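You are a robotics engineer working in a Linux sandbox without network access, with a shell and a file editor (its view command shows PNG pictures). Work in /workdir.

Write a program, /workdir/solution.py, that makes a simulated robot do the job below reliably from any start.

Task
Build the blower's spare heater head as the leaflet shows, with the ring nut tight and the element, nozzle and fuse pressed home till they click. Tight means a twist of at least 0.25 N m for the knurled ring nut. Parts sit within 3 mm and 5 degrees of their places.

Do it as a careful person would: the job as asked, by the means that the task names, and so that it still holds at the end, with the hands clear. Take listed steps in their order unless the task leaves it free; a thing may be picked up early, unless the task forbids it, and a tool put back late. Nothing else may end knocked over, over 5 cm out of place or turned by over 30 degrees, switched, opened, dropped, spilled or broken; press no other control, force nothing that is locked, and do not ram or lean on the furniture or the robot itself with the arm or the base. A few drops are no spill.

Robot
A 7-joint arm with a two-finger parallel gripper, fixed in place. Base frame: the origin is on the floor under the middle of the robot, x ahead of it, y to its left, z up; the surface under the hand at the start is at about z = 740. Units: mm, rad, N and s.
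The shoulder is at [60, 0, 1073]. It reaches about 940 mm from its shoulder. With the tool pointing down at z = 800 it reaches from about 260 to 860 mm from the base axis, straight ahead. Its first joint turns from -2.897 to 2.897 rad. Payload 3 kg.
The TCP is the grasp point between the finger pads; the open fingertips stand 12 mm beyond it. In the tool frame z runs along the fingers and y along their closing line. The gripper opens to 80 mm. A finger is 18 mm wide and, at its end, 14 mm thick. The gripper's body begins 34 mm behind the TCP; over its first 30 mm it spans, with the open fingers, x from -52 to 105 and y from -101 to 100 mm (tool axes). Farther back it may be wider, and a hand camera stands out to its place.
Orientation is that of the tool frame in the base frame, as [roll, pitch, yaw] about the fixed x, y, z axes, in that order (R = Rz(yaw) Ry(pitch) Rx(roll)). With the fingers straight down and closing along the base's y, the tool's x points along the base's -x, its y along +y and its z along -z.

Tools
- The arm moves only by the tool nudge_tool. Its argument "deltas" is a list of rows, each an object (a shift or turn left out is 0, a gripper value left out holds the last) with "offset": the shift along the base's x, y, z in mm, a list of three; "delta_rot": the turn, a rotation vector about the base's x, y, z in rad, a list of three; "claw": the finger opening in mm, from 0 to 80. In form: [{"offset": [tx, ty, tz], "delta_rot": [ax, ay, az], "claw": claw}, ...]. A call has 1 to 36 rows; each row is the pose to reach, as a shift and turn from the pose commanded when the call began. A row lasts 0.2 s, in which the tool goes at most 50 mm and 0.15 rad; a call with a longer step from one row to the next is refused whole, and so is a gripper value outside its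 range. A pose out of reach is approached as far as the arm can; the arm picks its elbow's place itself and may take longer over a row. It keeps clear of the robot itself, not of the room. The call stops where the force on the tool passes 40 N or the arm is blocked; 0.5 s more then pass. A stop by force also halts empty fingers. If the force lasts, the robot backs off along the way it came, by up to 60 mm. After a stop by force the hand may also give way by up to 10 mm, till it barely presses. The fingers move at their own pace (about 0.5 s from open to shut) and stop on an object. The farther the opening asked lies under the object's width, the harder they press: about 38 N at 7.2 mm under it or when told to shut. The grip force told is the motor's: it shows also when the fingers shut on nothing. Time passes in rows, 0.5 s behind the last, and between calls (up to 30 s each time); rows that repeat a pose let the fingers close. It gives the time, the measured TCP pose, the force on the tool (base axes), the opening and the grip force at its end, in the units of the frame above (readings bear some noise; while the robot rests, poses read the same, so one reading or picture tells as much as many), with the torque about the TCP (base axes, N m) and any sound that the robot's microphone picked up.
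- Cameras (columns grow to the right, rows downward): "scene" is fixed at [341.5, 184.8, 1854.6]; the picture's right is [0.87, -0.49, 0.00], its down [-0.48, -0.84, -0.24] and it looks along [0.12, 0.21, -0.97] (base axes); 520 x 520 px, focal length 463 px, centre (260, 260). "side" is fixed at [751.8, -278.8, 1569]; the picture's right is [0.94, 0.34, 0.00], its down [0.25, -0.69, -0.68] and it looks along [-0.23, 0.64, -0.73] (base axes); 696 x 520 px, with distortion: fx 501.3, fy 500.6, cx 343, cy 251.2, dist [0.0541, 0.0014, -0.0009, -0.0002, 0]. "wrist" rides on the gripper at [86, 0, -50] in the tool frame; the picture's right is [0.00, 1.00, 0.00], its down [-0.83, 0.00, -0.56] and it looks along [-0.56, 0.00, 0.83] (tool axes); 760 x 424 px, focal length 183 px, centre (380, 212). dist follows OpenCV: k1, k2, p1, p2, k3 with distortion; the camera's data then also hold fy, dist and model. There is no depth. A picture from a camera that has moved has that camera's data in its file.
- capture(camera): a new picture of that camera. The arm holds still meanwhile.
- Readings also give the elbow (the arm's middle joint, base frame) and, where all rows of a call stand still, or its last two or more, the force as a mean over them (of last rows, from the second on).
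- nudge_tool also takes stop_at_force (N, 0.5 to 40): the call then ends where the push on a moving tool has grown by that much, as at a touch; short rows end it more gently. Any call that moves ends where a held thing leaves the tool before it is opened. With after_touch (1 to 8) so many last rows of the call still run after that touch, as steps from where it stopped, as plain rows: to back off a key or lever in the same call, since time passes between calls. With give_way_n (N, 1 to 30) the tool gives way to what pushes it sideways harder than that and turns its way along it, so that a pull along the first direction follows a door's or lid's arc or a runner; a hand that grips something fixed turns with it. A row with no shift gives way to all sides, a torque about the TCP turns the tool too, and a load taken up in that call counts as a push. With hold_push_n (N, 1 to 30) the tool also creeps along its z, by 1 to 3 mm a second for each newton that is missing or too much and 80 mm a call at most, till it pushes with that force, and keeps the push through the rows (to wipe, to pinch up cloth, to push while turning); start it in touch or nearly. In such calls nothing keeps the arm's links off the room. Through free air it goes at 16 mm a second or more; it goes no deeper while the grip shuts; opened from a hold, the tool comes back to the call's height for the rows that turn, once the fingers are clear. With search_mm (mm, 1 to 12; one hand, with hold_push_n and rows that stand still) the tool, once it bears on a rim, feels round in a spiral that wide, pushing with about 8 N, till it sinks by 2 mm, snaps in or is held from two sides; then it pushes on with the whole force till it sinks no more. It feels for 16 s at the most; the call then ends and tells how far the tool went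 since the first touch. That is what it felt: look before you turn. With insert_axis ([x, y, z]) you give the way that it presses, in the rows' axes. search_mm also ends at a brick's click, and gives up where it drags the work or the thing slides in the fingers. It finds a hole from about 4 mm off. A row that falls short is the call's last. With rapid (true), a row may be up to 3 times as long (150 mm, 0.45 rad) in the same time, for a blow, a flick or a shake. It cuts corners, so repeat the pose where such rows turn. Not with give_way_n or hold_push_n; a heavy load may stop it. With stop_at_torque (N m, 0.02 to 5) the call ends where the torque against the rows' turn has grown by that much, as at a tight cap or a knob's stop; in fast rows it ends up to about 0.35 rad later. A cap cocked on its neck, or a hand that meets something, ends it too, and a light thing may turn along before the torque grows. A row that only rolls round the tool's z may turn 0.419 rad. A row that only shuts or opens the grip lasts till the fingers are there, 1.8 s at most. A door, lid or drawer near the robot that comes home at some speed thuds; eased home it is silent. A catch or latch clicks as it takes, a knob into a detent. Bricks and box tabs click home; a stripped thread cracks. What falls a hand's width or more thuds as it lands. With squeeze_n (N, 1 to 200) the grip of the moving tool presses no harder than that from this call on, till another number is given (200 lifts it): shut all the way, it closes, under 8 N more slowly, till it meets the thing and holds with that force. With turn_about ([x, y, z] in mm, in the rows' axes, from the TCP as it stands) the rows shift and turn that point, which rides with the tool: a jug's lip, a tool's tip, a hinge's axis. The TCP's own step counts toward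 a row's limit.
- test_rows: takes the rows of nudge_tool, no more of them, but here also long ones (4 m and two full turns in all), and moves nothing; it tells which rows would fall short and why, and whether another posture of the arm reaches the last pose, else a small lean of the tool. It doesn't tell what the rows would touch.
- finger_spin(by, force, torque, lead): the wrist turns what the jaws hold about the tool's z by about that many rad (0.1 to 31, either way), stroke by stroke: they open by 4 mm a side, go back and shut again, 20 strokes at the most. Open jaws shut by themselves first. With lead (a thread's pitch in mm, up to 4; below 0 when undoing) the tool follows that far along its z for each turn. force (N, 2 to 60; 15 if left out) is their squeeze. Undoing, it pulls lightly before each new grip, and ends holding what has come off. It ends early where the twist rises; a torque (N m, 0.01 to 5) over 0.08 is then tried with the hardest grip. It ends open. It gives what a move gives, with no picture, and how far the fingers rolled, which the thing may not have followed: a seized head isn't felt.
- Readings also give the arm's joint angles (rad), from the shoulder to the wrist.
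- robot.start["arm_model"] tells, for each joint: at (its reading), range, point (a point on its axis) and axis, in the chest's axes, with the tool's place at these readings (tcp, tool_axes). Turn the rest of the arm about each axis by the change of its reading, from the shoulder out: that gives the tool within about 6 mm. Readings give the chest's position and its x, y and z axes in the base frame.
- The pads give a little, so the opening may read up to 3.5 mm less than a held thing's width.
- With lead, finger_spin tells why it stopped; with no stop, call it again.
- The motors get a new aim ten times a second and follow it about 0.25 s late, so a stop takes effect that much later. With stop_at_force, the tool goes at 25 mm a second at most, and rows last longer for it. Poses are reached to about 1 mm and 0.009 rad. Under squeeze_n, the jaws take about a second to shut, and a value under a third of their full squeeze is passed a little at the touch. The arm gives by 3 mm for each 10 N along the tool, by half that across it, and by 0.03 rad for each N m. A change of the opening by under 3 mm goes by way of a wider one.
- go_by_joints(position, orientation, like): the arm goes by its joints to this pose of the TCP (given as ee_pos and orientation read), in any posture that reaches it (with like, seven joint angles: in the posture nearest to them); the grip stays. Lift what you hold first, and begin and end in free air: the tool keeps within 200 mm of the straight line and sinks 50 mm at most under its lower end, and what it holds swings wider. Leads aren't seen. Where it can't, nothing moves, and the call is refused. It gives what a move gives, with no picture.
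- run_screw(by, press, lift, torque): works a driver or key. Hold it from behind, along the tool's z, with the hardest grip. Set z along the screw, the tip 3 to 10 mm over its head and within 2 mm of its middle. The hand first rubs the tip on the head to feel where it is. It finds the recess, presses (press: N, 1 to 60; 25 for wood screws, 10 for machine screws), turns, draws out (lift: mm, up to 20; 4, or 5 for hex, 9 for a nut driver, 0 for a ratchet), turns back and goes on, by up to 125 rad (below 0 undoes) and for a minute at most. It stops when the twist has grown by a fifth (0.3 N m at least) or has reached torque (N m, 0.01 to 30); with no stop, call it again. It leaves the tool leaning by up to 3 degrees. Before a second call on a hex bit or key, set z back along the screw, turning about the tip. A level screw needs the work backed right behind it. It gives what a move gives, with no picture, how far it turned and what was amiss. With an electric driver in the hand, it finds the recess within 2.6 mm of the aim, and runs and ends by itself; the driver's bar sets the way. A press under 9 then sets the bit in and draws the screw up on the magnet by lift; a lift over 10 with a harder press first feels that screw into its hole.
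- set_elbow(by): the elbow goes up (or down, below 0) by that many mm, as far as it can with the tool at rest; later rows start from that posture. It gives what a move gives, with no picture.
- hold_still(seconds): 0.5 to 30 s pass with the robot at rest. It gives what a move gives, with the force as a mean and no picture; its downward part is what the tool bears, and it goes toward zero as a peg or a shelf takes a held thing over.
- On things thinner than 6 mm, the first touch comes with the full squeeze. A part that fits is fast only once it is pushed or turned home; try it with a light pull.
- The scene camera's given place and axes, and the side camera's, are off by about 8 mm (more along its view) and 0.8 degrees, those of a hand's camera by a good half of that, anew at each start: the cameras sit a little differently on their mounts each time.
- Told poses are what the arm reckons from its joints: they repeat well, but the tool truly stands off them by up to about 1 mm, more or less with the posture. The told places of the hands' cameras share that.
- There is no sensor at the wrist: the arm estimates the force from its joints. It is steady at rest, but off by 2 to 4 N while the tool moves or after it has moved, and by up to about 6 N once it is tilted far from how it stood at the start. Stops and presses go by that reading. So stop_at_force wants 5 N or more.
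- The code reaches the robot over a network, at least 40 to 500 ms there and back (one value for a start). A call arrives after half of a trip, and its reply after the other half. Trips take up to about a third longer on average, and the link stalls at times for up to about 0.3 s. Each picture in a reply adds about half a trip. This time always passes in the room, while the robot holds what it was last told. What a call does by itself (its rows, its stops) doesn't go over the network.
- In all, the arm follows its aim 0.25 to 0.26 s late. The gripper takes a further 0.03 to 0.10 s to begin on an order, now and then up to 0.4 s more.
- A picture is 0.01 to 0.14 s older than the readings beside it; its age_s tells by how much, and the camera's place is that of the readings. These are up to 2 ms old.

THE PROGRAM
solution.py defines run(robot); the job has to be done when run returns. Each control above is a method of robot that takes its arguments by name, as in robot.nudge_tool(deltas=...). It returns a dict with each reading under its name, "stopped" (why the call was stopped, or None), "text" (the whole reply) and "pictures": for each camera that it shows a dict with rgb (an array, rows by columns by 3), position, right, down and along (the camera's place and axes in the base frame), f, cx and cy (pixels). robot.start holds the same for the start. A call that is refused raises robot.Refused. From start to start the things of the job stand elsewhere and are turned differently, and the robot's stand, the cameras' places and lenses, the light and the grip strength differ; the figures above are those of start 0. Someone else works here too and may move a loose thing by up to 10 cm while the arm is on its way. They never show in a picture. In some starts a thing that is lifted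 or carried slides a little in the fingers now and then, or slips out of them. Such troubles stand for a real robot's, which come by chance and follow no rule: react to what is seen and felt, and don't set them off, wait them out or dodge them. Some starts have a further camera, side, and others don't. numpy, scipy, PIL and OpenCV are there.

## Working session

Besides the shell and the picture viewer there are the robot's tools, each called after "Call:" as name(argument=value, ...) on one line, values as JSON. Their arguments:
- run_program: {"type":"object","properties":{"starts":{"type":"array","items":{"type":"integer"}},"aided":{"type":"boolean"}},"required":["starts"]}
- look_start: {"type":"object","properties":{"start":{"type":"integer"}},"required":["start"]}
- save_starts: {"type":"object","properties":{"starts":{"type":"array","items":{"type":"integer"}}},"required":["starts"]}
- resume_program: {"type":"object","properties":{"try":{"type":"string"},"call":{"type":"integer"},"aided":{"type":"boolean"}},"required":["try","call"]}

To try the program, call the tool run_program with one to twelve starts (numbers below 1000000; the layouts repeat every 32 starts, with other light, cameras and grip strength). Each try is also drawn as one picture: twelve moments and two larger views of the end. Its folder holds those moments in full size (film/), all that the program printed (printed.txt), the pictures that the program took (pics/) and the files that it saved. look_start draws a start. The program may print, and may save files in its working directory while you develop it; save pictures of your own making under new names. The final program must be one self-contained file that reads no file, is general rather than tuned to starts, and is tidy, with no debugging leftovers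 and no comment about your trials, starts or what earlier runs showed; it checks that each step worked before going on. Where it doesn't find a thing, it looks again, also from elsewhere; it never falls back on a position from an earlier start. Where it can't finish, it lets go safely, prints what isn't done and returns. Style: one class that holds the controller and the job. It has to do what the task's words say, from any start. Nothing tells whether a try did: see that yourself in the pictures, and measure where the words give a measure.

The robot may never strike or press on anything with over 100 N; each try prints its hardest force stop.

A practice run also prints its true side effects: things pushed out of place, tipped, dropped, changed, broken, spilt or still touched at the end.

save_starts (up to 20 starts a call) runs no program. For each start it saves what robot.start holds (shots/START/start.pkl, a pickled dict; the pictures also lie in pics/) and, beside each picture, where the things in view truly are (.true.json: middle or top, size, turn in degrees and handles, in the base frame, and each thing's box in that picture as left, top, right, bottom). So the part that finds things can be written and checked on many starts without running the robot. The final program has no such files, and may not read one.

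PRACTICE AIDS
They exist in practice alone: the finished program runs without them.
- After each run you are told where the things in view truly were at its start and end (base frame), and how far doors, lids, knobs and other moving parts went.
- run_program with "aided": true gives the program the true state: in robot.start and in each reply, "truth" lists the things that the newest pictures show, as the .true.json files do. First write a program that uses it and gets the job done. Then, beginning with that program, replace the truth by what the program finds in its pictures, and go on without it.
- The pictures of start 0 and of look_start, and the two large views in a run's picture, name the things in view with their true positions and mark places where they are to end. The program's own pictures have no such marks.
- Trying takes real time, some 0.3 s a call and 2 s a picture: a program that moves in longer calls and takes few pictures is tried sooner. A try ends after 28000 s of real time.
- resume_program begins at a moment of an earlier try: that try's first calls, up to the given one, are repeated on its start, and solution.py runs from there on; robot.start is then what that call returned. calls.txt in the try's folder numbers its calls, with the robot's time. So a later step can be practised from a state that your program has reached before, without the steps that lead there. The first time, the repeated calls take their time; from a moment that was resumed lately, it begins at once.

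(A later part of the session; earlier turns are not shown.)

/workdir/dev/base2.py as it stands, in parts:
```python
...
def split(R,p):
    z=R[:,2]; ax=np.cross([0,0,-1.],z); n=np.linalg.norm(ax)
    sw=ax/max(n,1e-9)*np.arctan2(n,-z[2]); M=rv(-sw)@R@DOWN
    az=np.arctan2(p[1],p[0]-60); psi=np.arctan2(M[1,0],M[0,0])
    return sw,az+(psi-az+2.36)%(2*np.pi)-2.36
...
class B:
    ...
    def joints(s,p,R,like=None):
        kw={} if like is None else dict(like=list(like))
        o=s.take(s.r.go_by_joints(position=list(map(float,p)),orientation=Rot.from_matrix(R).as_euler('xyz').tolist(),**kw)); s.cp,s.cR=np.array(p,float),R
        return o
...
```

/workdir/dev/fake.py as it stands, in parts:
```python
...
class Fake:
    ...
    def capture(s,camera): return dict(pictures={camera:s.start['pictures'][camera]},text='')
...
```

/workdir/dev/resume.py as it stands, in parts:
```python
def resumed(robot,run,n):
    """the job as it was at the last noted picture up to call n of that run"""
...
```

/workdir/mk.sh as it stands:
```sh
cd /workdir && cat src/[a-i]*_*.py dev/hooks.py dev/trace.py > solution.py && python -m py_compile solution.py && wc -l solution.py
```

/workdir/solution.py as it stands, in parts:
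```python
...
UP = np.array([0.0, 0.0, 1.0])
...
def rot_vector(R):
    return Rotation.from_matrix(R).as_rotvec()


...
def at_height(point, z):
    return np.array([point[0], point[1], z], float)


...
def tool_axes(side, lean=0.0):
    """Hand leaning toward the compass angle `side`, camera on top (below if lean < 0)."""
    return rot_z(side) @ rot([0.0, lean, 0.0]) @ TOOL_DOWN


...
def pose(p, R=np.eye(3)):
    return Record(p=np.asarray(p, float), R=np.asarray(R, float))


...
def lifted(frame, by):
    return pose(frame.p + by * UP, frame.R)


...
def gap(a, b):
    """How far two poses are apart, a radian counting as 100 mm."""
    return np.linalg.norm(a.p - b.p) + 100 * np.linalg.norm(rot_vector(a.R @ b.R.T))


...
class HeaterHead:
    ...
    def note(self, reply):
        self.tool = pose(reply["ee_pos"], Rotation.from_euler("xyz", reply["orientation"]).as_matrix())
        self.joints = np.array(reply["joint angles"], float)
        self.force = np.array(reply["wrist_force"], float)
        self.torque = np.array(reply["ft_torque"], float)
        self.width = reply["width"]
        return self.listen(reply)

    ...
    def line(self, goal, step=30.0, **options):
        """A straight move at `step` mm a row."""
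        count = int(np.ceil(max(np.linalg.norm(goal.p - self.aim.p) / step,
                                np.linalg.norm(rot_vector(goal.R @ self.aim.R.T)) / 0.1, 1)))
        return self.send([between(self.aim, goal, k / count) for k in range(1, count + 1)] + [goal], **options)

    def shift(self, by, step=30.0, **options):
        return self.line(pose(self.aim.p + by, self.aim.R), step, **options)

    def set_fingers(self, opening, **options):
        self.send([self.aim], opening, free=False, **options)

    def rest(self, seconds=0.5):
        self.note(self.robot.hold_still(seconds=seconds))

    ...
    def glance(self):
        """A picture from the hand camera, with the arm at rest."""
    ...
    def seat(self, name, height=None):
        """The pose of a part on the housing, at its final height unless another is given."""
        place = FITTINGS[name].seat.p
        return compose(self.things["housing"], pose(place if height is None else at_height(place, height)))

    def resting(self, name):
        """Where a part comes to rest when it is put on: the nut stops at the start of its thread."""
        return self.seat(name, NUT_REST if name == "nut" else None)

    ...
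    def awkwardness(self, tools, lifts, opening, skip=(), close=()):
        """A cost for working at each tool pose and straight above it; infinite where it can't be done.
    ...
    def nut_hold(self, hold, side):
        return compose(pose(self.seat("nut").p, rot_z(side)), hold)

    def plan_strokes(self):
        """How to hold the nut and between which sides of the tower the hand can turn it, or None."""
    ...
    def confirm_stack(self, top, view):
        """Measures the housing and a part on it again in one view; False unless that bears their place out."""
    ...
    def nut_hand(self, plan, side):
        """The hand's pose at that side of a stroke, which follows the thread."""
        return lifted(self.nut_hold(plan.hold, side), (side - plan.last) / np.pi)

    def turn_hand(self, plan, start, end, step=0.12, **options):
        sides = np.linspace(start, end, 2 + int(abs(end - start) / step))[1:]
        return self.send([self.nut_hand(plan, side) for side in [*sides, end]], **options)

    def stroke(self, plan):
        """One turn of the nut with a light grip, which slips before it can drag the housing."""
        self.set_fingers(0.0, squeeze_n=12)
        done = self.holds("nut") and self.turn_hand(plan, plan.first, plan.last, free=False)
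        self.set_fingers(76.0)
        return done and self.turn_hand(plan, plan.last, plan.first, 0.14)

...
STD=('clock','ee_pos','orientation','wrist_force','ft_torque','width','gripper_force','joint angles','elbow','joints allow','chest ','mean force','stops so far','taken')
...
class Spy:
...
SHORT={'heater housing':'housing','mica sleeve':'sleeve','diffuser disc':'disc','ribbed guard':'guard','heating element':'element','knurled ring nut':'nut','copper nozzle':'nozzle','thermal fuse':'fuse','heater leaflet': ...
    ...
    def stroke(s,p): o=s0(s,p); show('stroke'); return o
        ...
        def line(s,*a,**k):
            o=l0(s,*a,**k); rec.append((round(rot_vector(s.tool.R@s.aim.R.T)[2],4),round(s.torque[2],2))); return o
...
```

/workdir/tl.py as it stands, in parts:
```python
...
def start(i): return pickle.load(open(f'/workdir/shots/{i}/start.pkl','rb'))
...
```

Call:
resume_program(try="037_start127", call=221, aided=true)

```text
start 127: the program ran to its end; ended at 714 s after 250 calls; force stops 0; side effects: none; picture: runs/039_start127/film.png
truly, at the start (base frame, mm): heater housing middle [633.0, 463.0, 778.0], turned -142.0 degrees; mica sleeve middle [480.0, 678.0, 785.0], turned 99.0 degrees; diffuser disc middle [327.0, 343.0, 746.0], turned 138.0 degrees; ribbed guard middle [557.0, 350.0, 800.0], turned -43.0 degrees; heating element middle [320.0, 635.0, 810.0], turned -27.0 degrees; knurled ring nut middle [551.0, 216.0, 750.0], turned -62.0 degrees; copper nozzle middle [689.0, 303.0, 766.0], turned 50.0 degrees; thermal fuse middle [497.0, 319.0, 760.0], turned 14.0 degrees
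truly, at the end (base frame, mm): heater housing middle [633.0, 464.0, 778.0], turned -145.0 degrees; mica sleeve middle [640.0, 480.0, 849.0], turned 89.0 degrees; diffuser disc middle [640.0, 480.0, 902.0], turned 130.0 degrees; ribbed guard middle [640.0, 480.0, 876.0], turned -54.0 degrees; heating element middle [640.0, 481.0, 853.0], turned -145.0 degrees; knurled ring nut middle [640.0, 481.0, 814.0], turned -44.0 degrees; copper nozzle middle [689.0, 303.0, 766.0], turned 50.0 degrees; thermal fuse middle [497.0, 319.0, 760.0], turned 14.0 degrees; heater leaflet middle [544.0, 839.0, 873.0], turned -46.0 degrees; element board middle [254.0, 618.0, 757.0], turned -27.0 degrees; guard board middle [808.0, 106.0, 755.0], turned -47.0 degrees
] room 40
stroke (29.0, 815.0) -142.0 171.0 q[ 1.53  1.18 -0.94  1.59 -2.55  0.32  0.45] room 40
wrench 0.06 [(-0.0033, -0.19), (-0.0014, -0.12), (0.0061, -0.14), (0.002, -0.12), (-0.0031, -0.2), (-0.0013, -0.19), (-0.0011, -0.21)] (22.0, 815.0) -142.0 164.0 q[ 1.54  1.19 -0.95  1.6  -2.55  0.33  0.45] room 40
stroke (-29.0, 814.0) -142.0 113.0 q[ 1.56  1.21 -0.97  1.59 -2.56  0.32  0.5 ] room 40
wrench 0.13 [(0.0023, -0.16), (0.0002, -0.47), (0.0039, 0.14), (-0.0013, 0.28), (0.0086, 0.06), (0.0035, -0.75), (0.0015, -0.14)] (-31.0, 814.0) -142.0 111.0 q[ 1.55  1.2  -0.96  1.6  -2.56  0.32  0.48] room 40
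stroke (-36.0, 814.0) -142.0 106.0 q[ 1.58  1.26 -1.01  1.58 -2.6   0.28  0.59] room 40
wrench 0.14 [(0.0018, -0.43), (0.0008, 0.05), (0.0102, -0.04), (-0.0011, -0.06), (-0.0045, -0.36), (-0.0027, -0.53), (-0.0015, -0.6)] (-36.0, 814.0) -142.0 106.0 q[ 1.58  1.25 -1.01  1.58 -2.58  0.29  0.56] room 40
stroke (-39.0, 814.0) -143.0 104.0 q[ 1.59  1.26 -1.02  1.58 -2.58  0.28  0.58] room 40
wrench 0.07 [(-0.0013, -0.22), (-0.0013, 0.04), (0.0086, -0.14), (0.0056, -0.01), (0.0068, -0.25), (-0.0008, -0.74), (-0.0027, -0.23)] (-39.0, 814.0) -143.0 104.0 q[ 1.58  1.25 -1.01  1.58 -2.57  0.28  0.56] room 40
stroke (-41.0, 814.0) -144.0 103.0 q[ 1.58  1.25 -1.01  1.58 -2.58  0.29  0.57] room 40
wrench 0.27 [(-0.002, -0.06), (-0.004, -0.24), (0.007, 0.17), (0.0109, -0.38), (0.007, -0.75), (-0.0045, -0.8), (-0.0043, -0.85)] (-41.0, 814.0) -144.0 103.0 q[ 1.58  1.24 -1.    1.58 -2.57  0.29  0.55] room 40
stroke (-42.0, 814.0) -144.0 102.0 q[ 1.59  1.26 -1.02  1.58 -2.58  0.28  0.58] room 40
wrench 0.22 [(0.0006, -0.29), (0.0019, -0.25), (0.0132, -0.03), (0.0044, -0.46), (0.0015, -0.52), (-0.0062, -0.48), (-0.006, -0.39)] (-42.0, 814.0) -144.0 102.0 q[ 1.58  1.25 -1.01  1.58 -2.59  0.29  0.58] room 40
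stroke (-42.0, 814.0) -145.0 103.0 q[ 1.57  1.23 -0.99  1.59 -2.57  0.31  0.53] room 40
wrench -0.16 [(0.0023, -0.51), (0.0036, 0.1), (0.0076, 0.14), (0.0067, -0.09), (0.006, -0.05), (0.0049, 0.22), (-0.0018, -0.37)] (-42.0, 814.0) -145.0 103.0 q[ 1.57  1.23 -0.99  1.58 -2.57  0.3   0.53] room 40
stroke (-43.0, 814.0) -145.0 102.0 q[ 1.36  1.   -0.72  1.65 -2.52  0.45  0.18] room 40
wrench 0.21 [(-0.0013, -0.21), (0.0034, -0.2), (0.0133, 0.26), (0.0152, 0.07), (0.0064, -0.1), (0.0012, -0.16), (0.0014, -0.29)] (-44.0, 814.0) -145.0 101.0 q[ 1.37  1.   -0.72  1.65 -2.52  0.46  0.17] room 40
end (-44.0, 814.0) -145.0 101.0 q[ 1.37  1.   -0.72  1.65 -2.52  0.46  0.17] room 40
```

```bash
cd /workdir && head -19 runs/039_start127/printed.txt | cut -c1-200; ls runs | tail -3; ls runs/036* 2>/dev/null
```

```text
start (-25.0, 820.0) -142.0 117.0 q[ 0.69  0.79  0.    1.31 -0.04  0.8   0.12] room 40
stroke (-93.0, 820.0) -142.0 49.0 q[ 0.9   0.81 -0.17  1.72 -2.56  0.67 -0.23] room 40
stroke (-154.0, 820.0) -142.0 -12.0 q[ 0.93  0.81 -0.21  1.71 -2.56  0.65 -0.2 ] room 40
stroke (145.0, 819.0) -142.0 287.0 q[ 0.97  0.82 -0.26  1.71 -2.55  0.64 -0.17] room 40
stroke (77.0, 819.0) -142.0 219.0 q[ 1.01  0.83 -0.29  1.71 -2.55  0.62 -0.15] room 40
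stroke (8.0, 819.0) -142.0 150.0 q[ 1.04  0.84 -0.33  1.7  -2.54  0.61 -0.12] room 40
stroke (-61.0, 818.0) -142.0 81.0 q[ 1.07  0.85 -0.37  1.7  -2.54  0.6  -0.1 ] room 40
stroke (-123.0, 818.0) -142.0 19.0 q[ 1.1   0.86 -0.41  1.69 -2.54  0.58 -0.07] room 40
stroke (175.0, 818.0) -142.0 317.0 q[ 1.13  0.87 -0.44  1.69 -2.53  0.57 -0.05] room 40
stroke (114.0, 817.0) -142.0 256.0 q[ 1.16  0.88 -0.47  1.68 -2.53  0.55 -0.03] room 40
stroke (47.0, 817.0) -142.0 189.0 q[ 1.2   0.9  -0.51  1.68 -2.52  0.55 -0.01] room 40
stroke (-23.0, 817.0) -142.0 119.0 q[ 1.24  0.92 -0.56  1.67 -2.52  0.52  0.04] room 40
stroke (-91.0, 816.0) -142.0 51.0 q[ 1.3   0.95 -0.64  1.66 -2.51  0.49  0.09] room 40
stroke (-153.0, 816.0) -142.0 -11.0 q[ 1.35  0.99 -0.69  1.65 -2.52  0.46  0.15] room 40
stroke (148.0, 815.0) -142.0 290.0 q[ 1.39  1.03 -0.75  1.64 -2.52  0.43  0.21] room 40
stroke (88.0, 815.0) -142.0 230.0 q[ 1.45  1.08 -0.82  1.63 -2.52  0.4   0.29] room 40
wrench -0.05 [(-0.0007, -0.23), (-0.0057, -0.27), (-0.0015, -0.21), (0.0008, -0.06), (-0.0002, -0.29), (0.0008, -0.2), (-0.0001, -0.32)] (87.0, 815.0) -142.0 229.0 q[ 1.46  1.09 -0.84  1.62 -2.52  0.3
stroke (29.0, 815.0) -142.0 171.0 q[ 1.53  1.18 -0.94  1.59 -2.55  0.32  0.45] room 40
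wrench 0.06 [(-0.0033, -0.19), (-0.0014, -0.12), (0.0061, -0.14), (0.002, -0.12), (-0.0031, -0.2), (-0.0013, -0.19), (-0.0011, -0.21)] (22.0, 815.0) -142.0 164.0 q[ 1.54  1.19 -0.95  1.6  -2.55  0.33 
037_start145
038_start111
039_start127
```

```bash
cd /workdir && grep -n stop_at_torque dev/*.py | head -5; cat > dev/w4.py <<'EOF'


def run(robot):
    spy,job=resumed(robot,'037_start127',281)
    job.things['nut']=job.resting('nut'); job.fitted=['element','sleeve','disc','guard','nut']
    plan=job.plan_strokes()
    def arm():
        return f'q{job.joints[[0,2,5]]} el{spy.last["elbow"][2]}'
    def show(tag):
        T={}
        for cam in ('wrist','scene'):
            for t in robot.capture(camera=cam).get('truth',[]): T[SHORT.get(t['name'],t['name'])]=t
        n,h=T.get('nut'),T.get('element') or T.get('housing')
        print(tag, n and (n['yaw'],n['centre'][2]), 'housing' in T and T['housing']['yaw'], n and 'housing' in T and round(n['yaw']-T['housing']['yaw'],1),arm())
    def ex(): return [l[:60] for l in spy.last['text'].split('\n') if l and not l.startswith(STD)]
    show('start'); job.line(job.nut_hand(plan,plan.first))
    for k in range(3):
        t=job.tool; job.note(spy.set_elbow(by=200)); print('elbow',arm(),round(gap(t,job.tool),1),ex(),spy.last['clock'])
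    def long(n=8):
        job.set_fingers(0.0,squeeze_n=200); h=job.aim.p[2]-2.5; start=job.tool; job.shift(-2.5*UP,free=False); t0=job.torque[2]; rec=[]
        for side in plan.first-0.04*np.arange(1,n+1):
            g=job.nut_hold(plan.hold,side); job.line(pose(at_height(g.p,h),g.R),free=False)
            rec.append(f'{(plan.first-side+rot_vector(job.tool.R@start.R.T)[2]-0.006)/0.03:.2f}/{job.torque[2]-t0:.2f}')
        show('  long '+' '.join(rec)+f' w{job.width}')
        job.shift(2.5*UP,free=False); job.set_fingers(76.); job.turn_hand(plan,side,plan.first); show('  after')
    def stopper(tq):
        job.set_fingers(0.0,squeeze_n=200); start=job.tool
        ok=job.turn_hand(plan,plan.first,plan.first-0.3,0.03,free=False,stop_at_torque=tq)
        a=rot_vector(job.tool.R@start.R.T)[2]
        show(f'  stop {tq} {ok} {a:.2f} {ex()}')
        job.set_fingers(76.); job.line(job.nut_hand(plan,plan.first)); show('  after')
    long(); stopper(0.4); stopper(0.4)
    for k in range(4): job.stroke(plan); show('stroke')
    stopper(0.4); long(); stopper(0.4); long()
    job.stroke(plan); show('stroke')
EOF
sh mk.sh && cat dev/resume.py dev/w4.py >> solution.py
```

```text
dev/e8.py:21:        o=arc(2.45,1.55,5,z,stop_at_torque=0.5); b.show('turned %s'%o['stopped']); b.tr('nut','housing','guard')
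dev/e9.py:20:        o=arc(2.45,1.55,5,z,stop_at_torque=0.6); b.show('turned %s'%o['stopped']); b.tr('nut','housing'); note()
2145 solution.py
```

Call:
resume_program(try="037_start127", call=281, aided=true)

```text
start 127: the program ran to its end; ended at 650 s after 120 calls; force stops 0; side effects: none; picture: runs/040_start127/film.png
truly, at the start (base frame, mm): heater housing middle [633.0, 463.0, 778.0], turned -142.0 degrees; mica sleeve middle [480.0, 678.0, 785.0], turned 99.0 degrees; diffuser disc middle [327.0, 343.0, 746.0], turned 138.0 degrees; ribbed guard middle [557.0, 350.0, 800.0], turned -43.0 degrees; heating element middle [320.0, 635.0, 810.0], turned -27.0 degrees; knurled ring nut middle [551.0, 216.0, 750.0], turned -62.0 degrees; copper nozzle middle [689.0, 303.0, 766.0], turned 50.0 degrees; thermal fuse middle [497.0, 319.0, 760.0], turned 14.0 degrees
truly, at the end (base frame, mm): heater housing middle [633.0, 464.0, 778.0], turned -143.0 degrees; diffuser disc middle [638.0, 481.0, 902.0], turned 133.0 degrees; ribbed guard middle [638.0, 481.0, 876.0], turned -51.0 degrees; heating element middle [639.0, 481.0, 853.0], turned -143.0 degrees; knurled ring nut middle [639.0, 481.0, 814.0], turned -39.0 degrees; copper nozzle middle [689.0, 303.0, 766.0], turned 50.0 degrees; thermal fuse middle [497.0, 319.0, 760.0], turned 14.0 degrees; heater leaflet middle [544.0, 839.0, 873.0], turned -46.0 degrees; element board middle [254.0, 618.0, 757.0], turned -27.0 degrees; guard board middle [808.0, 106.0, 755.0], turned -47.0 degrees
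start (-152.0, 816.0) -142.0 -10.0 q[ 1.37 -0.72  0.45] el1189.9
elbow q[ 0.75 -0.    0.71] el1235.0 1.2 ['out of reach, approached as far as the arm can: row 1'] 532.1
elbow q[ 0.74 -0.    0.71] el1235.0 0.3 ['out of reach, approached as far as the arm can: row 1'] 533.0
elbow q[ 0.74 -0.    0.71] el1235.0 0.1 ['out of reach, approached as far as the arm can: row 1'] 533.9
  long -0.09/0.16 -0.12/-0.09 -0.12/0.13 -0.28/-0.18 -0.28/0.10 -0.35/0.12 -0.02/0.08 -0.15/0.08 w55.8 (-164.0, 816.0) -142.0 -22.0 q[0.81 0.01 0.88] el1222.9
  after (-164.0, 816.0) -142.0 -22.0 q[ 0.75 -0.01  0.71] el1234.0
  stop 0.4 True -0.30 [] (179.0, 816.0) -142.0 321.0 q[0.81 0.   0.86] el1224.0
  after (179.0, 816.0) -142.0 321.0 q[ 0.76 -0.02  0.71] el1234.9
  stop 0.4 True -0.30 [] (166.0, 816.0) -142.0 308.0 q[ 0.81 -0.    0.86] el1224.9
  after (166.0, 816.0) -142.0 308.0 q[ 0.76 -0.02  0.71] el1234.9
stroke (96.0, 815.0) -142.0 238.0 q[ 0.8  -0.06  0.7 ] el1233.9
stroke (28.0, 815.0) -142.0 170.0 q[ 0.82 -0.08  0.69] el1233.9
stroke (-31.0, 814.0) -142.0 111.0 q[ 0.87 -0.13  0.67] el1233.1
stroke (-36.0, 814.0) -142.0 106.0 q[ 0.89 -0.16  0.67] el1232.0
  stop 0.4 True -0.29 [] (-36.0, 814.0) -142.0 106.0 q[ 0.93 -0.15  0.79] el1222.0
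  after (-36.0, 814.0) -142.0 106.0 q[ 0.89 -0.16  0.67] el1232.0
  long -0.30/-0.15 -0.13/-0.11 -0.44/-0.50 -0.18/-0.44 -0.27/-0.31 0.18/0.35 0.23/0.36 0.24/0.48 w56.2 (-37.0, 814.0) -142.0 105.0 q[ 0.94 -0.15  0.8 ] el1220.9
  after (-37.0, 814.0) -142.0 105.0 q[ 0.89 -0.16  0.66] el1233.0
  stop 0.4 True -0.29 [] (-37.0, 814.0) -142.0 105.0 q[ 0.94 -0.15  0.78] el1222.1
  after (-37.0, 814.0) -142.0 105.0 q[ 0.89 -0.17  0.67] el1231.8
  long 0.13/0.19 -0.31/-0.25 -0.23/-0.36 -0.31/-0.33 -0.16/-0.15 0.01/-0.32 0.11/-0.44 0.04/0.17 w56.2 (-38.0, 814.0) -142.0 104.0 q[ 0.94 -0.15  0.79] el1220.2
  after (-38.0, 814.0) -142.0 104.0 q[ 0.9  -0.17  0.66] el1232.1
stroke (-39.0, 814.0) -143.0 104.0 q[ 0.93 -0.21  0.64] el1231.1
```

```bash
cd /workdir && cat runs/040_start127/printed.txt | cut -c1-260
```

```text
start (-152.0, 816.0) -142.0 -10.0 q[ 1.37 -0.72  0.45] el1189.9
elbow q[ 0.75 -0.    0.71] el1235.0 1.2 ['out of reach, approached as far as the arm can: row 1'] 532.1
elbow q[ 0.74 -0.    0.71] el1235.0 0.3 ['out of reach, approached as far as the arm can: row 1'] 533.0
elbow q[ 0.74 -0.    0.71] el1235.0 0.1 ['out of reach, approached as far as the arm can: row 1'] 533.9
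  long -0.09/0.16 -0.12/-0.09 -0.12/0.13 -0.28/-0.18 -0.28/0.10 -0.35/0.12 -0.02/0.08 -0.15/0.08 w55.8 (-164.0, 816.0) -142.0 -22.0 q[0.81 0.01 0.88] el1222.9
  after (-164.0, 816.0) -142.0 -22.0 q[ 0.75 -0.01  0.71] el1234.0
  stop 0.4 True -0.30 [] (179.0, 816.0) -142.0 321.0 q[0.81 0.   0.86] el1224.0
  after (179.0, 816.0) -142.0 321.0 q[ 0.76 -0.02  0.71] el1234.9
  stop 0.4 True -0.30 [] (166.0, 816.0) -142.0 308.0 q[ 0.81 -0.    0.86] el1224.9
  after (166.0, 816.0) -142.0 308.0 q[ 0.76 -0.02  0.71] el1234.9
stroke (96.0, 815.0) -142.0 238.0 q[ 0.8  -0.06  0.7 ] el1233.9
stroke (28.0, 815.0) -142.0 170.0 q[ 0.82 -0.08  0.69] el1233.9
stroke (-31.0, 814.0) -142.0 111.0 q[ 0.87 -0.13  0.67] el1233.1
stroke (-36.0, 814.0) -142.0 106.0 q[ 0.89 -0.16  0.67] el1232.0
  stop 0.4 True -0.29 [] (-36.0, 814.0) -142.0 106.0 q[ 0.93 -0.15  0.79] el1222.0
  after (-36.0, 814.0) -142.0 106.0 q[ 0.89 -0.16  0.67] el1232.0
  long -0.30/-0.15 -0.13/-0.11 -0.44/-0.50 -0.18/-0.44 -0.27/-0.31 0.18/0.35 0.23/0.36 0.24/0.48 w56.2 (-37.0, 814.0) -142.0 105.0 q[ 0.94 -0.15  0.8 ] el1220.9
  after (-37.0, 814.0) -142.0 105.0 q[ 0.89 -0.16  0.66] el1233.0
  stop 0.4 True -0.29 [] (-37.0, 814.0) -142.0 105.0 q[ 0.94 -0.15  0.78] el1222.1
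  after (-37.0, 814.0) -142.0 105.0 q[ 0.89 -0.17  0.67] el1231.8
  long 0.13/0.19 -0.31/-0.25 -0.23/-0.36 -0.31/-0.33 -0.16/-0.15 0.01/-0.32 0.11/-0.44 0.04/0.17 w56.2 (-38.0, 814.0) -142.0 104.0 q[ 0.94 -0.15  0.79] el1220.2
  after (-38.0, 814.0) -142.0 104.0 q[ 0.9  -0.17  0.66] el1232.1
stroke (-39.0, 814.0) -143.0 104.0 q[ 0.93 -0.21  0.64] el1231.1
```

```bash
cd /workdir && for r in runs/03[1-7]*; do [ -f $r/log.txt ] && echo "$(basename $r) $(grep plan_strokes $r/log.txt | awk '$1>60' | tail -1 | awk '{print $4,$5,$6}') : $(grep ' wrench ' $r/log.txt | awk '{printf "%s ",$4}' | cut -c1-110)"; done | sort -k2,2 -s; tail -3 runs/040_start127/calls.txt
```

```text
031_start36  : 
031_start43  : 
031_start45  : 
031_start55  : 
031_start62  : 
032_start47  : 
032_start52  : 
032_start62  : 
033_start72  : 
031_start34 0 5.87 4.46 : -0.03 0.50 
031_start38 0 2.51 1.03 : 0.31 0.70 
031_start40 0 2.50 1.02 : 0.60 
031_start58 0 2.86 1.38 : 0.10 0.47 
032_start33 0 2.30 0.82 : 0.17 0.60 
032_start36 0 5.74 4.27 : 0.66 
032_start45 0 5.28 3.81 : 0.49 
032_start46 0 5.95 4.47 : 0.31 0.48 
032_start50 0 3.51 2.24 : 0.13 0.24 0.11 0.14 0.36 0.65 
032_start53 0 1.91 0.43 : 0.07 0.66 
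032_start55 0 6.25 4.77 : 0.50 
033_start65 0 2.30 0.82 : 0.14 0.74 
033_start66 0 5.87 4.46 : 0.00 0.70 
033_start67 0 3.15 1.67 : 0.53 
033_start68 0 5.67 4.20 : 0.65 
033_start69 0 6.00 4.59 : 0.06 0.06 0.07 0.57 
033_start70 0 2.52 1.04 : 0.02 0.08 0.54 
033_start71 0 4.72 3.24 : 0.40 
033_start73 0 5.82 4.34 : 0.24 0.40 
033_start74 0 1.98 0.50 : 0.30 0.63 
034_start85 0 1.91 0.43 : 0.34 0.77 
035_start109 0 5.28 3.80 : 0.40 0.67 
035_start110 0 5.95 4.47 : 0.34 0.32 0.81 
035_start111 0 5.63 4.15 : 0.67 0.77 
035_start113 0 5.82 4.41 : 
035_start114 0 3.58 2.17 : -0.07 -0.19 0.03 0.14 0.07 0.25 0.38 0.32 0.20 0.61 0.70 
035_start115 0 5.43 3.95 : 0.07 0.27 0.64 0.65 
035_start116 0 5.20 3.72 : 0.64 0.19 -0.01 0.41 0.61 
035_start118 0 5.67 4.19 : 0.67 0.77 
037_start119 0 6.25 4.77 : 0.10 0.68 0.54 
037_start120 0 3.50 2.31 : 0.00 0.14 0.51 0.33 0.32 0.41 0.37 0.40 
037_start122 0 2.86 1.38 : 0.43 0.39 0.37 0.37 0.42 0.62 
037_start123 0 1.73 0.46 : 0.10 0.60 0.81 
037_start126 0 5.58 4.11 : 0.50 0.57 
037_start145 0 5.82 4.41 : -0.14 0.31 0.47 0.60 
031_start44 1 3.04 1.56 : -0.21 0.02 -0.08 0.29 0.18 0.36 0.35 0.30 0.66 
032_start43 1 2.13 0.65 : 0.33 0.57 
032_start48 1 5.83 4.42 : 0.37 0.75 
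033_start64 1 2.86 1.38 : -0.55 0.61 
033_start75 1 2.13 0.65 : -0.13 0.69 
035_start108 1 3.04 1.56 : 0.54 0.71 
035_start112 1 5.83 4.42 : -0.07 -0.05 0.58 0.58 
037_start121 1 3.56 2.79 : 0.08 0.16 0.19 0.02 0.36 0.11 0.51 0.10 0.28 0.15 0.16 0.25 0.21 0.12 0.08 0.16 0.06 0.30 0.40 -0.18 0.34 0.44
037_start124 1 3.28 1.81 : 0.24 0.68 0.63 
037_start125 1 3.58 2.24 : -0.04 0.39 0.54 0.57 
037_start127 1 3.52 2.32 : -0.05 0.03 0.46 0.01 0.16 0.11 0.24 0.10 -0.23 0.19 0.25 -0.02 0.07 0.82 0.66 
399 649.6 s nudge_tool
400 649.7 s capture
401 649.8 s capture
```

```bash
cd /workdir && cat > dev/w5.py <<'EOF'


def run(robot):
    spy,job=resumed(robot,'037_start127',281)
    job.things['nut']=job.seat('nut'); job.fitted=['element','sleeve','disc','guard','nut']
    plan=job.plan_strokes()
    def show(tag):
        T={}
        for cam in ('wrist','scene'):
            for t in robot.capture(camera=cam).get('truth',[]): T[SHORT.get(t['name'],t['name'])]=t
        n,h=T.get('nut'),T.get('element') or T.get('housing')
        print(tag, n and (n['yaw'],n['centre']), 'housing' in T and T['housing']['yaw'], n and 'housing' in T and round(n['yaw']-T['housing']['yaw'],1))
    job.set_fingers(76.); job.note(spy.set_elbow(by=200))
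    job.shift(10*UP); job.confirm_stack('guard',job.glance()); show(f'start {job.seat("nut").p}')
    sides=np.arange(2.0,4.2,0.1)
    for lean,height,out in ((73,24,7),(73,21,7),(76,19,5),(76,17,5),(80,17,3),(80,14,5)):
        hold=pose([out,0,height],tool_axes(0.0,np.radians(lean)))
        c=job.awkwardness([lifted(job.nut_hold(hold,s),-1) for s in sides],(0,),78.0,skip=['nut'],close=['housing','guard'])
        print((lean,height,out),'sides',sides[np.isfinite(c)].round(1))
        ok=[s for k,s in enumerate(sides[3:],3) if np.isfinite(c[k-3:k+1]).all()]
        if not ok: continue
        first=min(ok,key=lambda s:abs(s-3.0))
        if abs(first-plan.first)>0.01 or True:
            cur=Record(hold=plan.hold,first=plan.first,last=plan.last)
            here=np.arctan2(-job.aim.R[1,2],-job.aim.R[0,2]); here=here%(2*np.pi)
            job.line(job.nut_hand(cur,here)); job.turn_hand(cur,here,first)
        job.line(job.nut_hold(hold,first),5.0,stop_at_force=8)
        job.set_fingers(0.0,squeeze_n=200); job.rest(); w=(job.width,spy.last['gripper_force'],job.force.round(1))
        start=job.tool; t0=job.torque[2]; rec=[]
        for side in first-0.05*np.arange(1,6):
            job.line(job.nut_hold(hold,side),free=False)
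            rec.append(f'{(first-side+rot_vector(job.tool.R@start.R.T)[2]-0.006)/0.03:.2f}/{job.torque[2]-t0:.2f}/{job.width}')
        show(f'  first {first:.1f} {w} '+' '.join(rec))
        job.set_fingers(76.); job.line(job.nut_hold(hold,first)); job.confirm_stack('guard',job.glance())
EOF
sh mk.sh && cat dev/resume.py dev/w5.py >> solution.py
```

```text
2145 solution.py
```

Call:
resume_program(try="040_start127", call=401, aided=true)

```text
start 127: the program ran to its end; ended at 749 s after 104 calls; force stops 0; side effects: none; picture: runs/041_start127/film.png
truly, at the start (base frame, mm): heater housing middle [633.0, 463.0, 778.0], turned -142.0 degrees; mica sleeve middle [480.0, 678.0, 785.0], turned 99.0 degrees; diffuser disc middle [327.0, 343.0, 746.0], turned 138.0 degrees; ribbed guard middle [557.0, 350.0, 800.0], turned -43.0 degrees; heating element middle [320.0, 635.0, 810.0], turned -27.0 degrees; knurled ring nut middle [551.0, 216.0, 750.0], turned -62.0 degrees; copper nozzle middle [689.0, 303.0, 766.0], turned 50.0 degrees; thermal fuse middle [497.0, 319.0, 760.0], turned 14.0 degrees
truly, at the end (base frame, mm): heater housing middle [632.0, 464.0, 778.0], turned -143.0 degrees; diffuser disc middle [638.0, 480.0, 902.0], turned 133.0 degrees; ribbed guard middle [638.0, 480.0, 876.0], turned -51.0 degrees; knurled ring nut middle [638.0, 481.0, 814.0], turned -40.0 degrees; copper nozzle middle [689.0, 303.0, 766.0], turned 50.0 degrees; thermal fuse middle [497.0, 319.0, 760.0], turned 14.0 degrees; heater leaflet middle [544.0, 839.0, 873.0], turned -46.0 degrees; element board middle [254.0, 618.0, 757.0], turned -27.0 degrees; guard board middle [808.0, 106.0, 755.0], turned -47.0 degrees
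start [638.24 480.1  804.21] (-39.0, [639.0, 481.0, 814.0]) -143.0 104.0
(73, 24, 7) sides [2.3 2.4 2.5 2.6 2.7 2.8 2.9 3.  3.1 3.2 3.3 3.4 3.5 3.6 4.1]
  first 3.0 (57.3, 19.8, array([-2.1, -0.3, -1.2])) 0.14/-0.51/57.3 -0.12/-0.76/57.0 -0.31/-0.68/56.3 -0.16/-0.63/55.8 -0.10/-0.51/55.8 (-39.0, [638.0, 481.0, 814.0]) -143.0 104.0
(73, 21, 7) sides [2.3 2.4 2.5 2.6 2.7 2.8 2.9 3.  3.1 3.2 3.3 3.4 3.5 3.6 4.1]
  first 3.0 (57.4, 20.1, array([0. , 2.2, 0.1])) 0.27/0.59/57.4 -0.23/0.41/57.1 -0.17/0.02/56.5 0.03/0.47/56.0 0.08/0.53/55.8 (-39.0, [638.0, 481.0, 814.0]) -143.0 104.0
(76, 19, 5) sides [2.3 2.4 2.5 2.6 2.7 2.8 2.9 3.  3.1 3.2]
  first 3.0 (57.4, 20.0, array([-0.2,  0.8, -1.2])) 0.08/0.47/57.4 0.11/0.49/57.3 -0.16/0.40/57.0 0.00/0.63/56.5 -0.13/0.34/55.8 (-39.0, [638.0, 481.0, 814.0]) -143.0 104.0
(76, 17, 5) sides [2.3 2.4 2.5 2.6 2.7 2.8 2.9 3.  3.1 3.2]
  first 3.0 (57.4, 19.9, array([-1.1,  4.1, -0.5])) 0.11/0.94/57.6 0.07/0.69/57.4 -0.03/0.98/57.0 -0.09/0.79/56.6 -0.23/0.33/55.8 (-40.0, [638.0, 481.0, 814.0]) -143.0 103.0
(80, 17, 3) sides [2.4 2.5 2.6 2.7 2.8 2.9 3.  3.1 3.2]
  first 3.0 (57.4, 20.2, array([-0.9,  0.4, -3.2])) 0.31/0.00/57.4 0.28/-0.08/57.3 0.05/-0.20/57.3 -0.02/-0.09/56.6 -0.42/-0.46/56.2 (-40.0, [638.0, 481.0, 814.0]) -143.0 103.0
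(80, 14, 5) sides [2.4 2.5 2.6 2.7 2.8 2.9 3.  3.1 3.2]
  first 3.0 (57.4, 20.2, array([-1. ,  3.3, -2.8])) 0.27/0.58/57.4 0.13/-0.12/57.4 -0.10/0.48/57.3 -0.27/0.05/56.6 -0.34/0.36/56.0 (-40.0, [638.0, 481.0, 814.0]) -143.0 103.0
```

```bash
cd /workdir && cat > dev/w6.py <<'EOF'


def run(robot):
    spy,job=resumed(robot,RUN,AT)
    job.things['nut']=job.seat('nut'); job.fitted=['element','sleeve','disc','guard','nut']
    plan=job.plan_strokes()
    def show(tag):
        T={}
        for cam in ('wrist','scene'):
            for t in robot.capture(camera=cam).get('truth',[]): T[SHORT.get(t['name'],t['name'])]=t
        n,h=T.get('nut'),T.get('element') or T.get('housing')
        print(tag, n and n['yaw'], 'housing' in T and T['housing']['yaw'], n and 'housing' in T and round(n['yaw']-T['housing']['yaw'],1))
    job.set_fingers(76.); job.note(spy.set_elbow(by=200))
    job.shift(10*UP); job.confirm_stack('guard',job.glance()); job.line(job.nut_hand(plan,plan.first),5.); show('start')
    for down in (2.5,0,2.5):
        job.set_fingers(0.0,squeeze_n=200); h=job.aim.p[2]-down; start=job.tool; job.shift(-down*UP,free=False); t0=job.torque[2]
        print('grip',job.width,spy.last['gripper_force'],'down',down)
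        for side in plan.first-0.05*np.arange(1,15):
            g=job.nut_hold(plan.hold,side); job.line(pose(at_height(g.p,h),g.R),free=False)
            lag=(plan.first-side+rot_vector(job.tool.R@start.R.T)[2]-0.006)/0.03
            text=f'  {plan.first-side:.2f} lag {lag:.2f} ft {job.torque[2]-t0:.2f} w{job.width} fz{job.force[2]:.0f}'
            show(text)
        job.shift(down*UP,free=False); job.set_fingers(76.); job.turn_hand(plan,side,plan.first); show('  after')
        job.shift(10*UP); job.confirm_stack('guard',job.glance()); job.line(job.nut_hand(plan,plan.first),5.)
EOF
sh mk.sh && (cat dev/resume.py; echo "RUN,AT='037_start127',281"; cat dev/w6.py) >> solution.py
```

```text
2145 solution.py
```

Call:
resume_program(try="040_start127", call=401, aided=true)

```text
start 127: the program ran to its end; ended at 747 s after 168 calls; force stops 0; side effects: none; picture: runs/042_start127/film.png
truly, at the start (base frame, mm): heater housing middle [633.0, 463.0, 778.0], turned -142.0 degrees; mica sleeve middle [480.0, 678.0, 785.0], turned 99.0 degrees; diffuser disc middle [327.0, 343.0, 746.0], turned 138.0 degrees; ribbed guard middle [557.0, 350.0, 800.0], turned -43.0 degrees; heating element middle [320.0, 635.0, 810.0], turned -27.0 degrees; knurled ring nut middle [551.0, 216.0, 750.0], turned -62.0 degrees; copper nozzle middle [689.0, 303.0, 766.0], turned 50.0 degrees; thermal fuse middle [497.0, 319.0, 760.0], turned 14.0 degrees
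truly, at the end (base frame, mm): heater housing middle [633.0, 464.0, 778.0], turned -143.0 degrees; diffuser disc middle [638.0, 480.0, 902.0], turned 132.0 degrees; ribbed guard middle [638.0, 480.0, 876.0], turned -51.0 degrees; heating element middle [639.0, 481.0, 853.0], turned -143.0 degrees; knurled ring nut middle [639.0, 481.0, 814.0], turned -41.0 degrees; copper nozzle middle [689.0, 303.0, 766.0], turned 50.0 degrees; thermal fuse middle [497.0, 319.0, 760.0], turned 14.0 degrees; heater leaflet middle [544.0, 839.0, 873.0], turned -46.0 degrees; element board middle [254.0, 618.0, 757.0], turned -27.0 degrees; guard board middle [808.0, 106.0, 755.0], turned -47.0 degrees
start -39.0 -143.0 104.0
grip 57.3 20.3 down 2.5
  0.05 lag 0.02 ft -0.05 w57.3 fz2 -39.0 -143.0 104.0
  0.10 lag -0.14 ft -0.38 w57.0 fz-0 -39.0 -143.0 104.0
  0.15 lag -0.17 ft -0.32 w56.3 fz1 -39.0 -143.0 104.0
  0.20 lag -0.18 ft -0.27 w56.0 fz5 -39.0 -143.0 104.0
  0.25 lag -0.04 ft -0.14 w55.8 fz1 -39.0 -143.0 104.0
  0.30 lag 0.27 ft -0.18 w55.8 fz0 -39.0 -143.0 104.0
  0.35 lag 0.31 ft -0.17 w56.0 fz2 -39.0 -143.0 104.0
  0.40 lag 0.21 ft 0.17 w56.5 fz0 -39.0 -143.0 104.0
  0.45 lag 0.45 ft 0.70 w56.6 fz4 -40.0 -143.0 103.0
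  0.50 lag -0.04 ft 0.25 w57.3 fz1 -40.0 -143.0 103.0
  0.55 lag 0.13 ft 0.20 w57.4 fz-1 -40.0 -143.0 103.0
  0.60 lag -0.00 ft 0.11 w57.3 fz-0 -40.0 -143.0 103.0
  0.65 lag -0.12 ft -0.04 w57.0 fz1 -40.0 -143.0 103.0
  0.70 lag -0.14 ft -0.09 w56.2 fz1 -40.0 -143.0 103.0
  after -40.0 -143.0 103.0
grip 57.3 20.3 down 0
  0.05 lag 0.24 ft 0.74 w57.3 fz-2 -40.0 -143.0 103.0
  0.10 lag -0.16 ft 0.38 w57.0 fz-2 -40.0 -143.0 103.0
  0.15 lag -0.17 ft 0.38 w56.3 fz-1 -40.0 -143.0 103.0
  0.20 lag 0.08 ft 0.50 w55.8 fz1 -40.0 -143.0 103.0
  0.25 lag -0.13 ft 0.53 w55.8 fz-2 -40.0 -143.0 103.0
  0.30 lag 0.14 ft 0.87 w55.8 fz-3 -40.0 -143.0 103.0
  0.35 lag 0.31 ft 0.96 w55.8 fz-1 -40.0 -143.0 103.0
  0.40 lag 0.27 ft 0.64 w56.3 fz-1 -40.0 -143.0 103.0
  0.45 lag 0.44 ft 0.96 w56.6 fz-3 -40.0 -143.0 103.0
  0.50 lag 0.51 ft 1.02 w57.0 fz0 -40.0 -143.0 103.0
  0.55 lag 0.14 ft 0.88 w57.0 fz-1 -40.0 -143.0 103.0
  0.60 lag 0.07 ft 0.53 w57.3 fz-2 -41.0 -143.0 102.0
  0.65 lag 0.09 ft 0.43 w56.3 fz-0 -41.0 -143.0 102.0
  0.70 lag 0.11 ft 0.58 w56.0 fz-1 -41.0 -143.0 102.0
  after -41.0 -143.0 102.0
grip 57.3 19.6 down 2.5
  0.05 lag 0.27 ft -0.53 w57.3 fz1 -41.0 -143.0 102.0
  0.10 lag 0.28 ft -0.17 w57.3 fz-0 -41.0 -143.0 102.0
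  0.15 lag -0.19 ft -0.55 w56.6 fz2 -41.0 -143.0 102.0
  0.20 lag -0.05 ft -0.36 w56.2 fz2 -41.0 -143.0 102.0
  0.25 lag -0.06 ft -0.34 w55.8 fz2 -41.0 -143.0 102.0
  0.30 lag 0.05 ft 0.15 w55.8 fz3 -41.0 -143.0 102.0
  0.35 lag 0.19 ft -0.52 w55.8 fz1 -41.0 -143.0 102.0
  0.40 lag 0.08 ft -0.20 w56.3 fz1 -41.0 -143.0 102.0
  0.45 lag 0.52 ft 0.19 w56.6 fz1 -41.0 -143.0 102.0
  0.50 lag 0.38 ft 0.22 w56.8 fz-1 -41.0 -143.0 102.0
  0.55 lag 0.37 ft -0.07 w57.0 fz-1 -41.0 -143.0 102.0
  0.60 lag 0.02 ft -0.23 w56.3 fz1 -41.0 -143.0 102.0
  0.65 lag 0.13 ft -0.22 w55.8 fz2 -41.0 -143.0 102.0
  0.70 lag 0.23 ft -0.23 w56.2 fz-1 -41.0 -143.0 102.0
  after -41.0 -143.0 102.0
```

```bash
cd /workdir && head -24 runs/042_start127/printed.txt
```

```text
start -39.0 -143.0 104.0
grip 57.3 20.3 down 2.5
  0.05 lag 0.02 ft -0.05 w57.3 fz2 -39.0 -143.0 104.0
  0.10 lag -0.14 ft -0.38 w57.0 fz-0 -39.0 -143.0 104.0
  0.15 lag -0.17 ft -0.32 w56.3 fz1 -39.0 -143.0 104.0
  0.20 lag -0.18 ft -0.27 w56.0 fz5 -39.0 -143.0 104.0
  0.25 lag -0.04 ft -0.14 w55.8 fz1 -39.0 -143.0 104.0
  0.30 lag 0.27 ft -0.18 w55.8 fz0 -39.0 -143.0 104.0
  0.35 lag 0.31 ft -0.17 w56.0 fz2 -39.0 -143.0 104.0
  0.40 lag 0.21 ft 0.17 w56.5 fz0 -39.0 -143.0 104.0
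  0.45 lag 0.45 ft 0.70 w56.6 fz4 -40.0 -143.0 103.0
  0.50 lag -0.04 ft 0.25 w57.3 fz1 -40.0 -143.0 103.0
  0.55 lag 0.13 ft 0.20 w57.4 fz-1 -40.0 -143.0 103.0
  0.60 lag -0.00 ft 0.11 w57.3 fz-0 -40.0 -143.0 103.0
  0.65 lag -0.12 ft -0.04 w57.0 fz1 -40.0 -143.0 103.0
  0.70 lag -0.14 ft -0.09 w56.2 fz1 -40.0 -143.0 103.0
  after -40.0 -143.0 103.0
grip 57.3 20.3 down 0
  0.05 lag 0.24 ft 0.74 w57.3 fz-2 -40.0 -143.0 103.0
  0.10 lag -0.16 ft 0.38 w57.0 fz-2 -40.0 -143.0 103.0
  0.15 lag -0.17 ft 0.38 w56.3 fz-1 -40.0 -143.0 103.0
  0.20 lag 0.08 ft 0.50 w55.8 fz1 -40.0 -143.0 103.0
  0.25 lag -0.13 ft 0.53 w55.8 fz-2 -40.0 -143.0 103.0
  0.30 lag 0.14 ft 0.87 w55.8 fz-3 -40.0 -143.0 103.0
```

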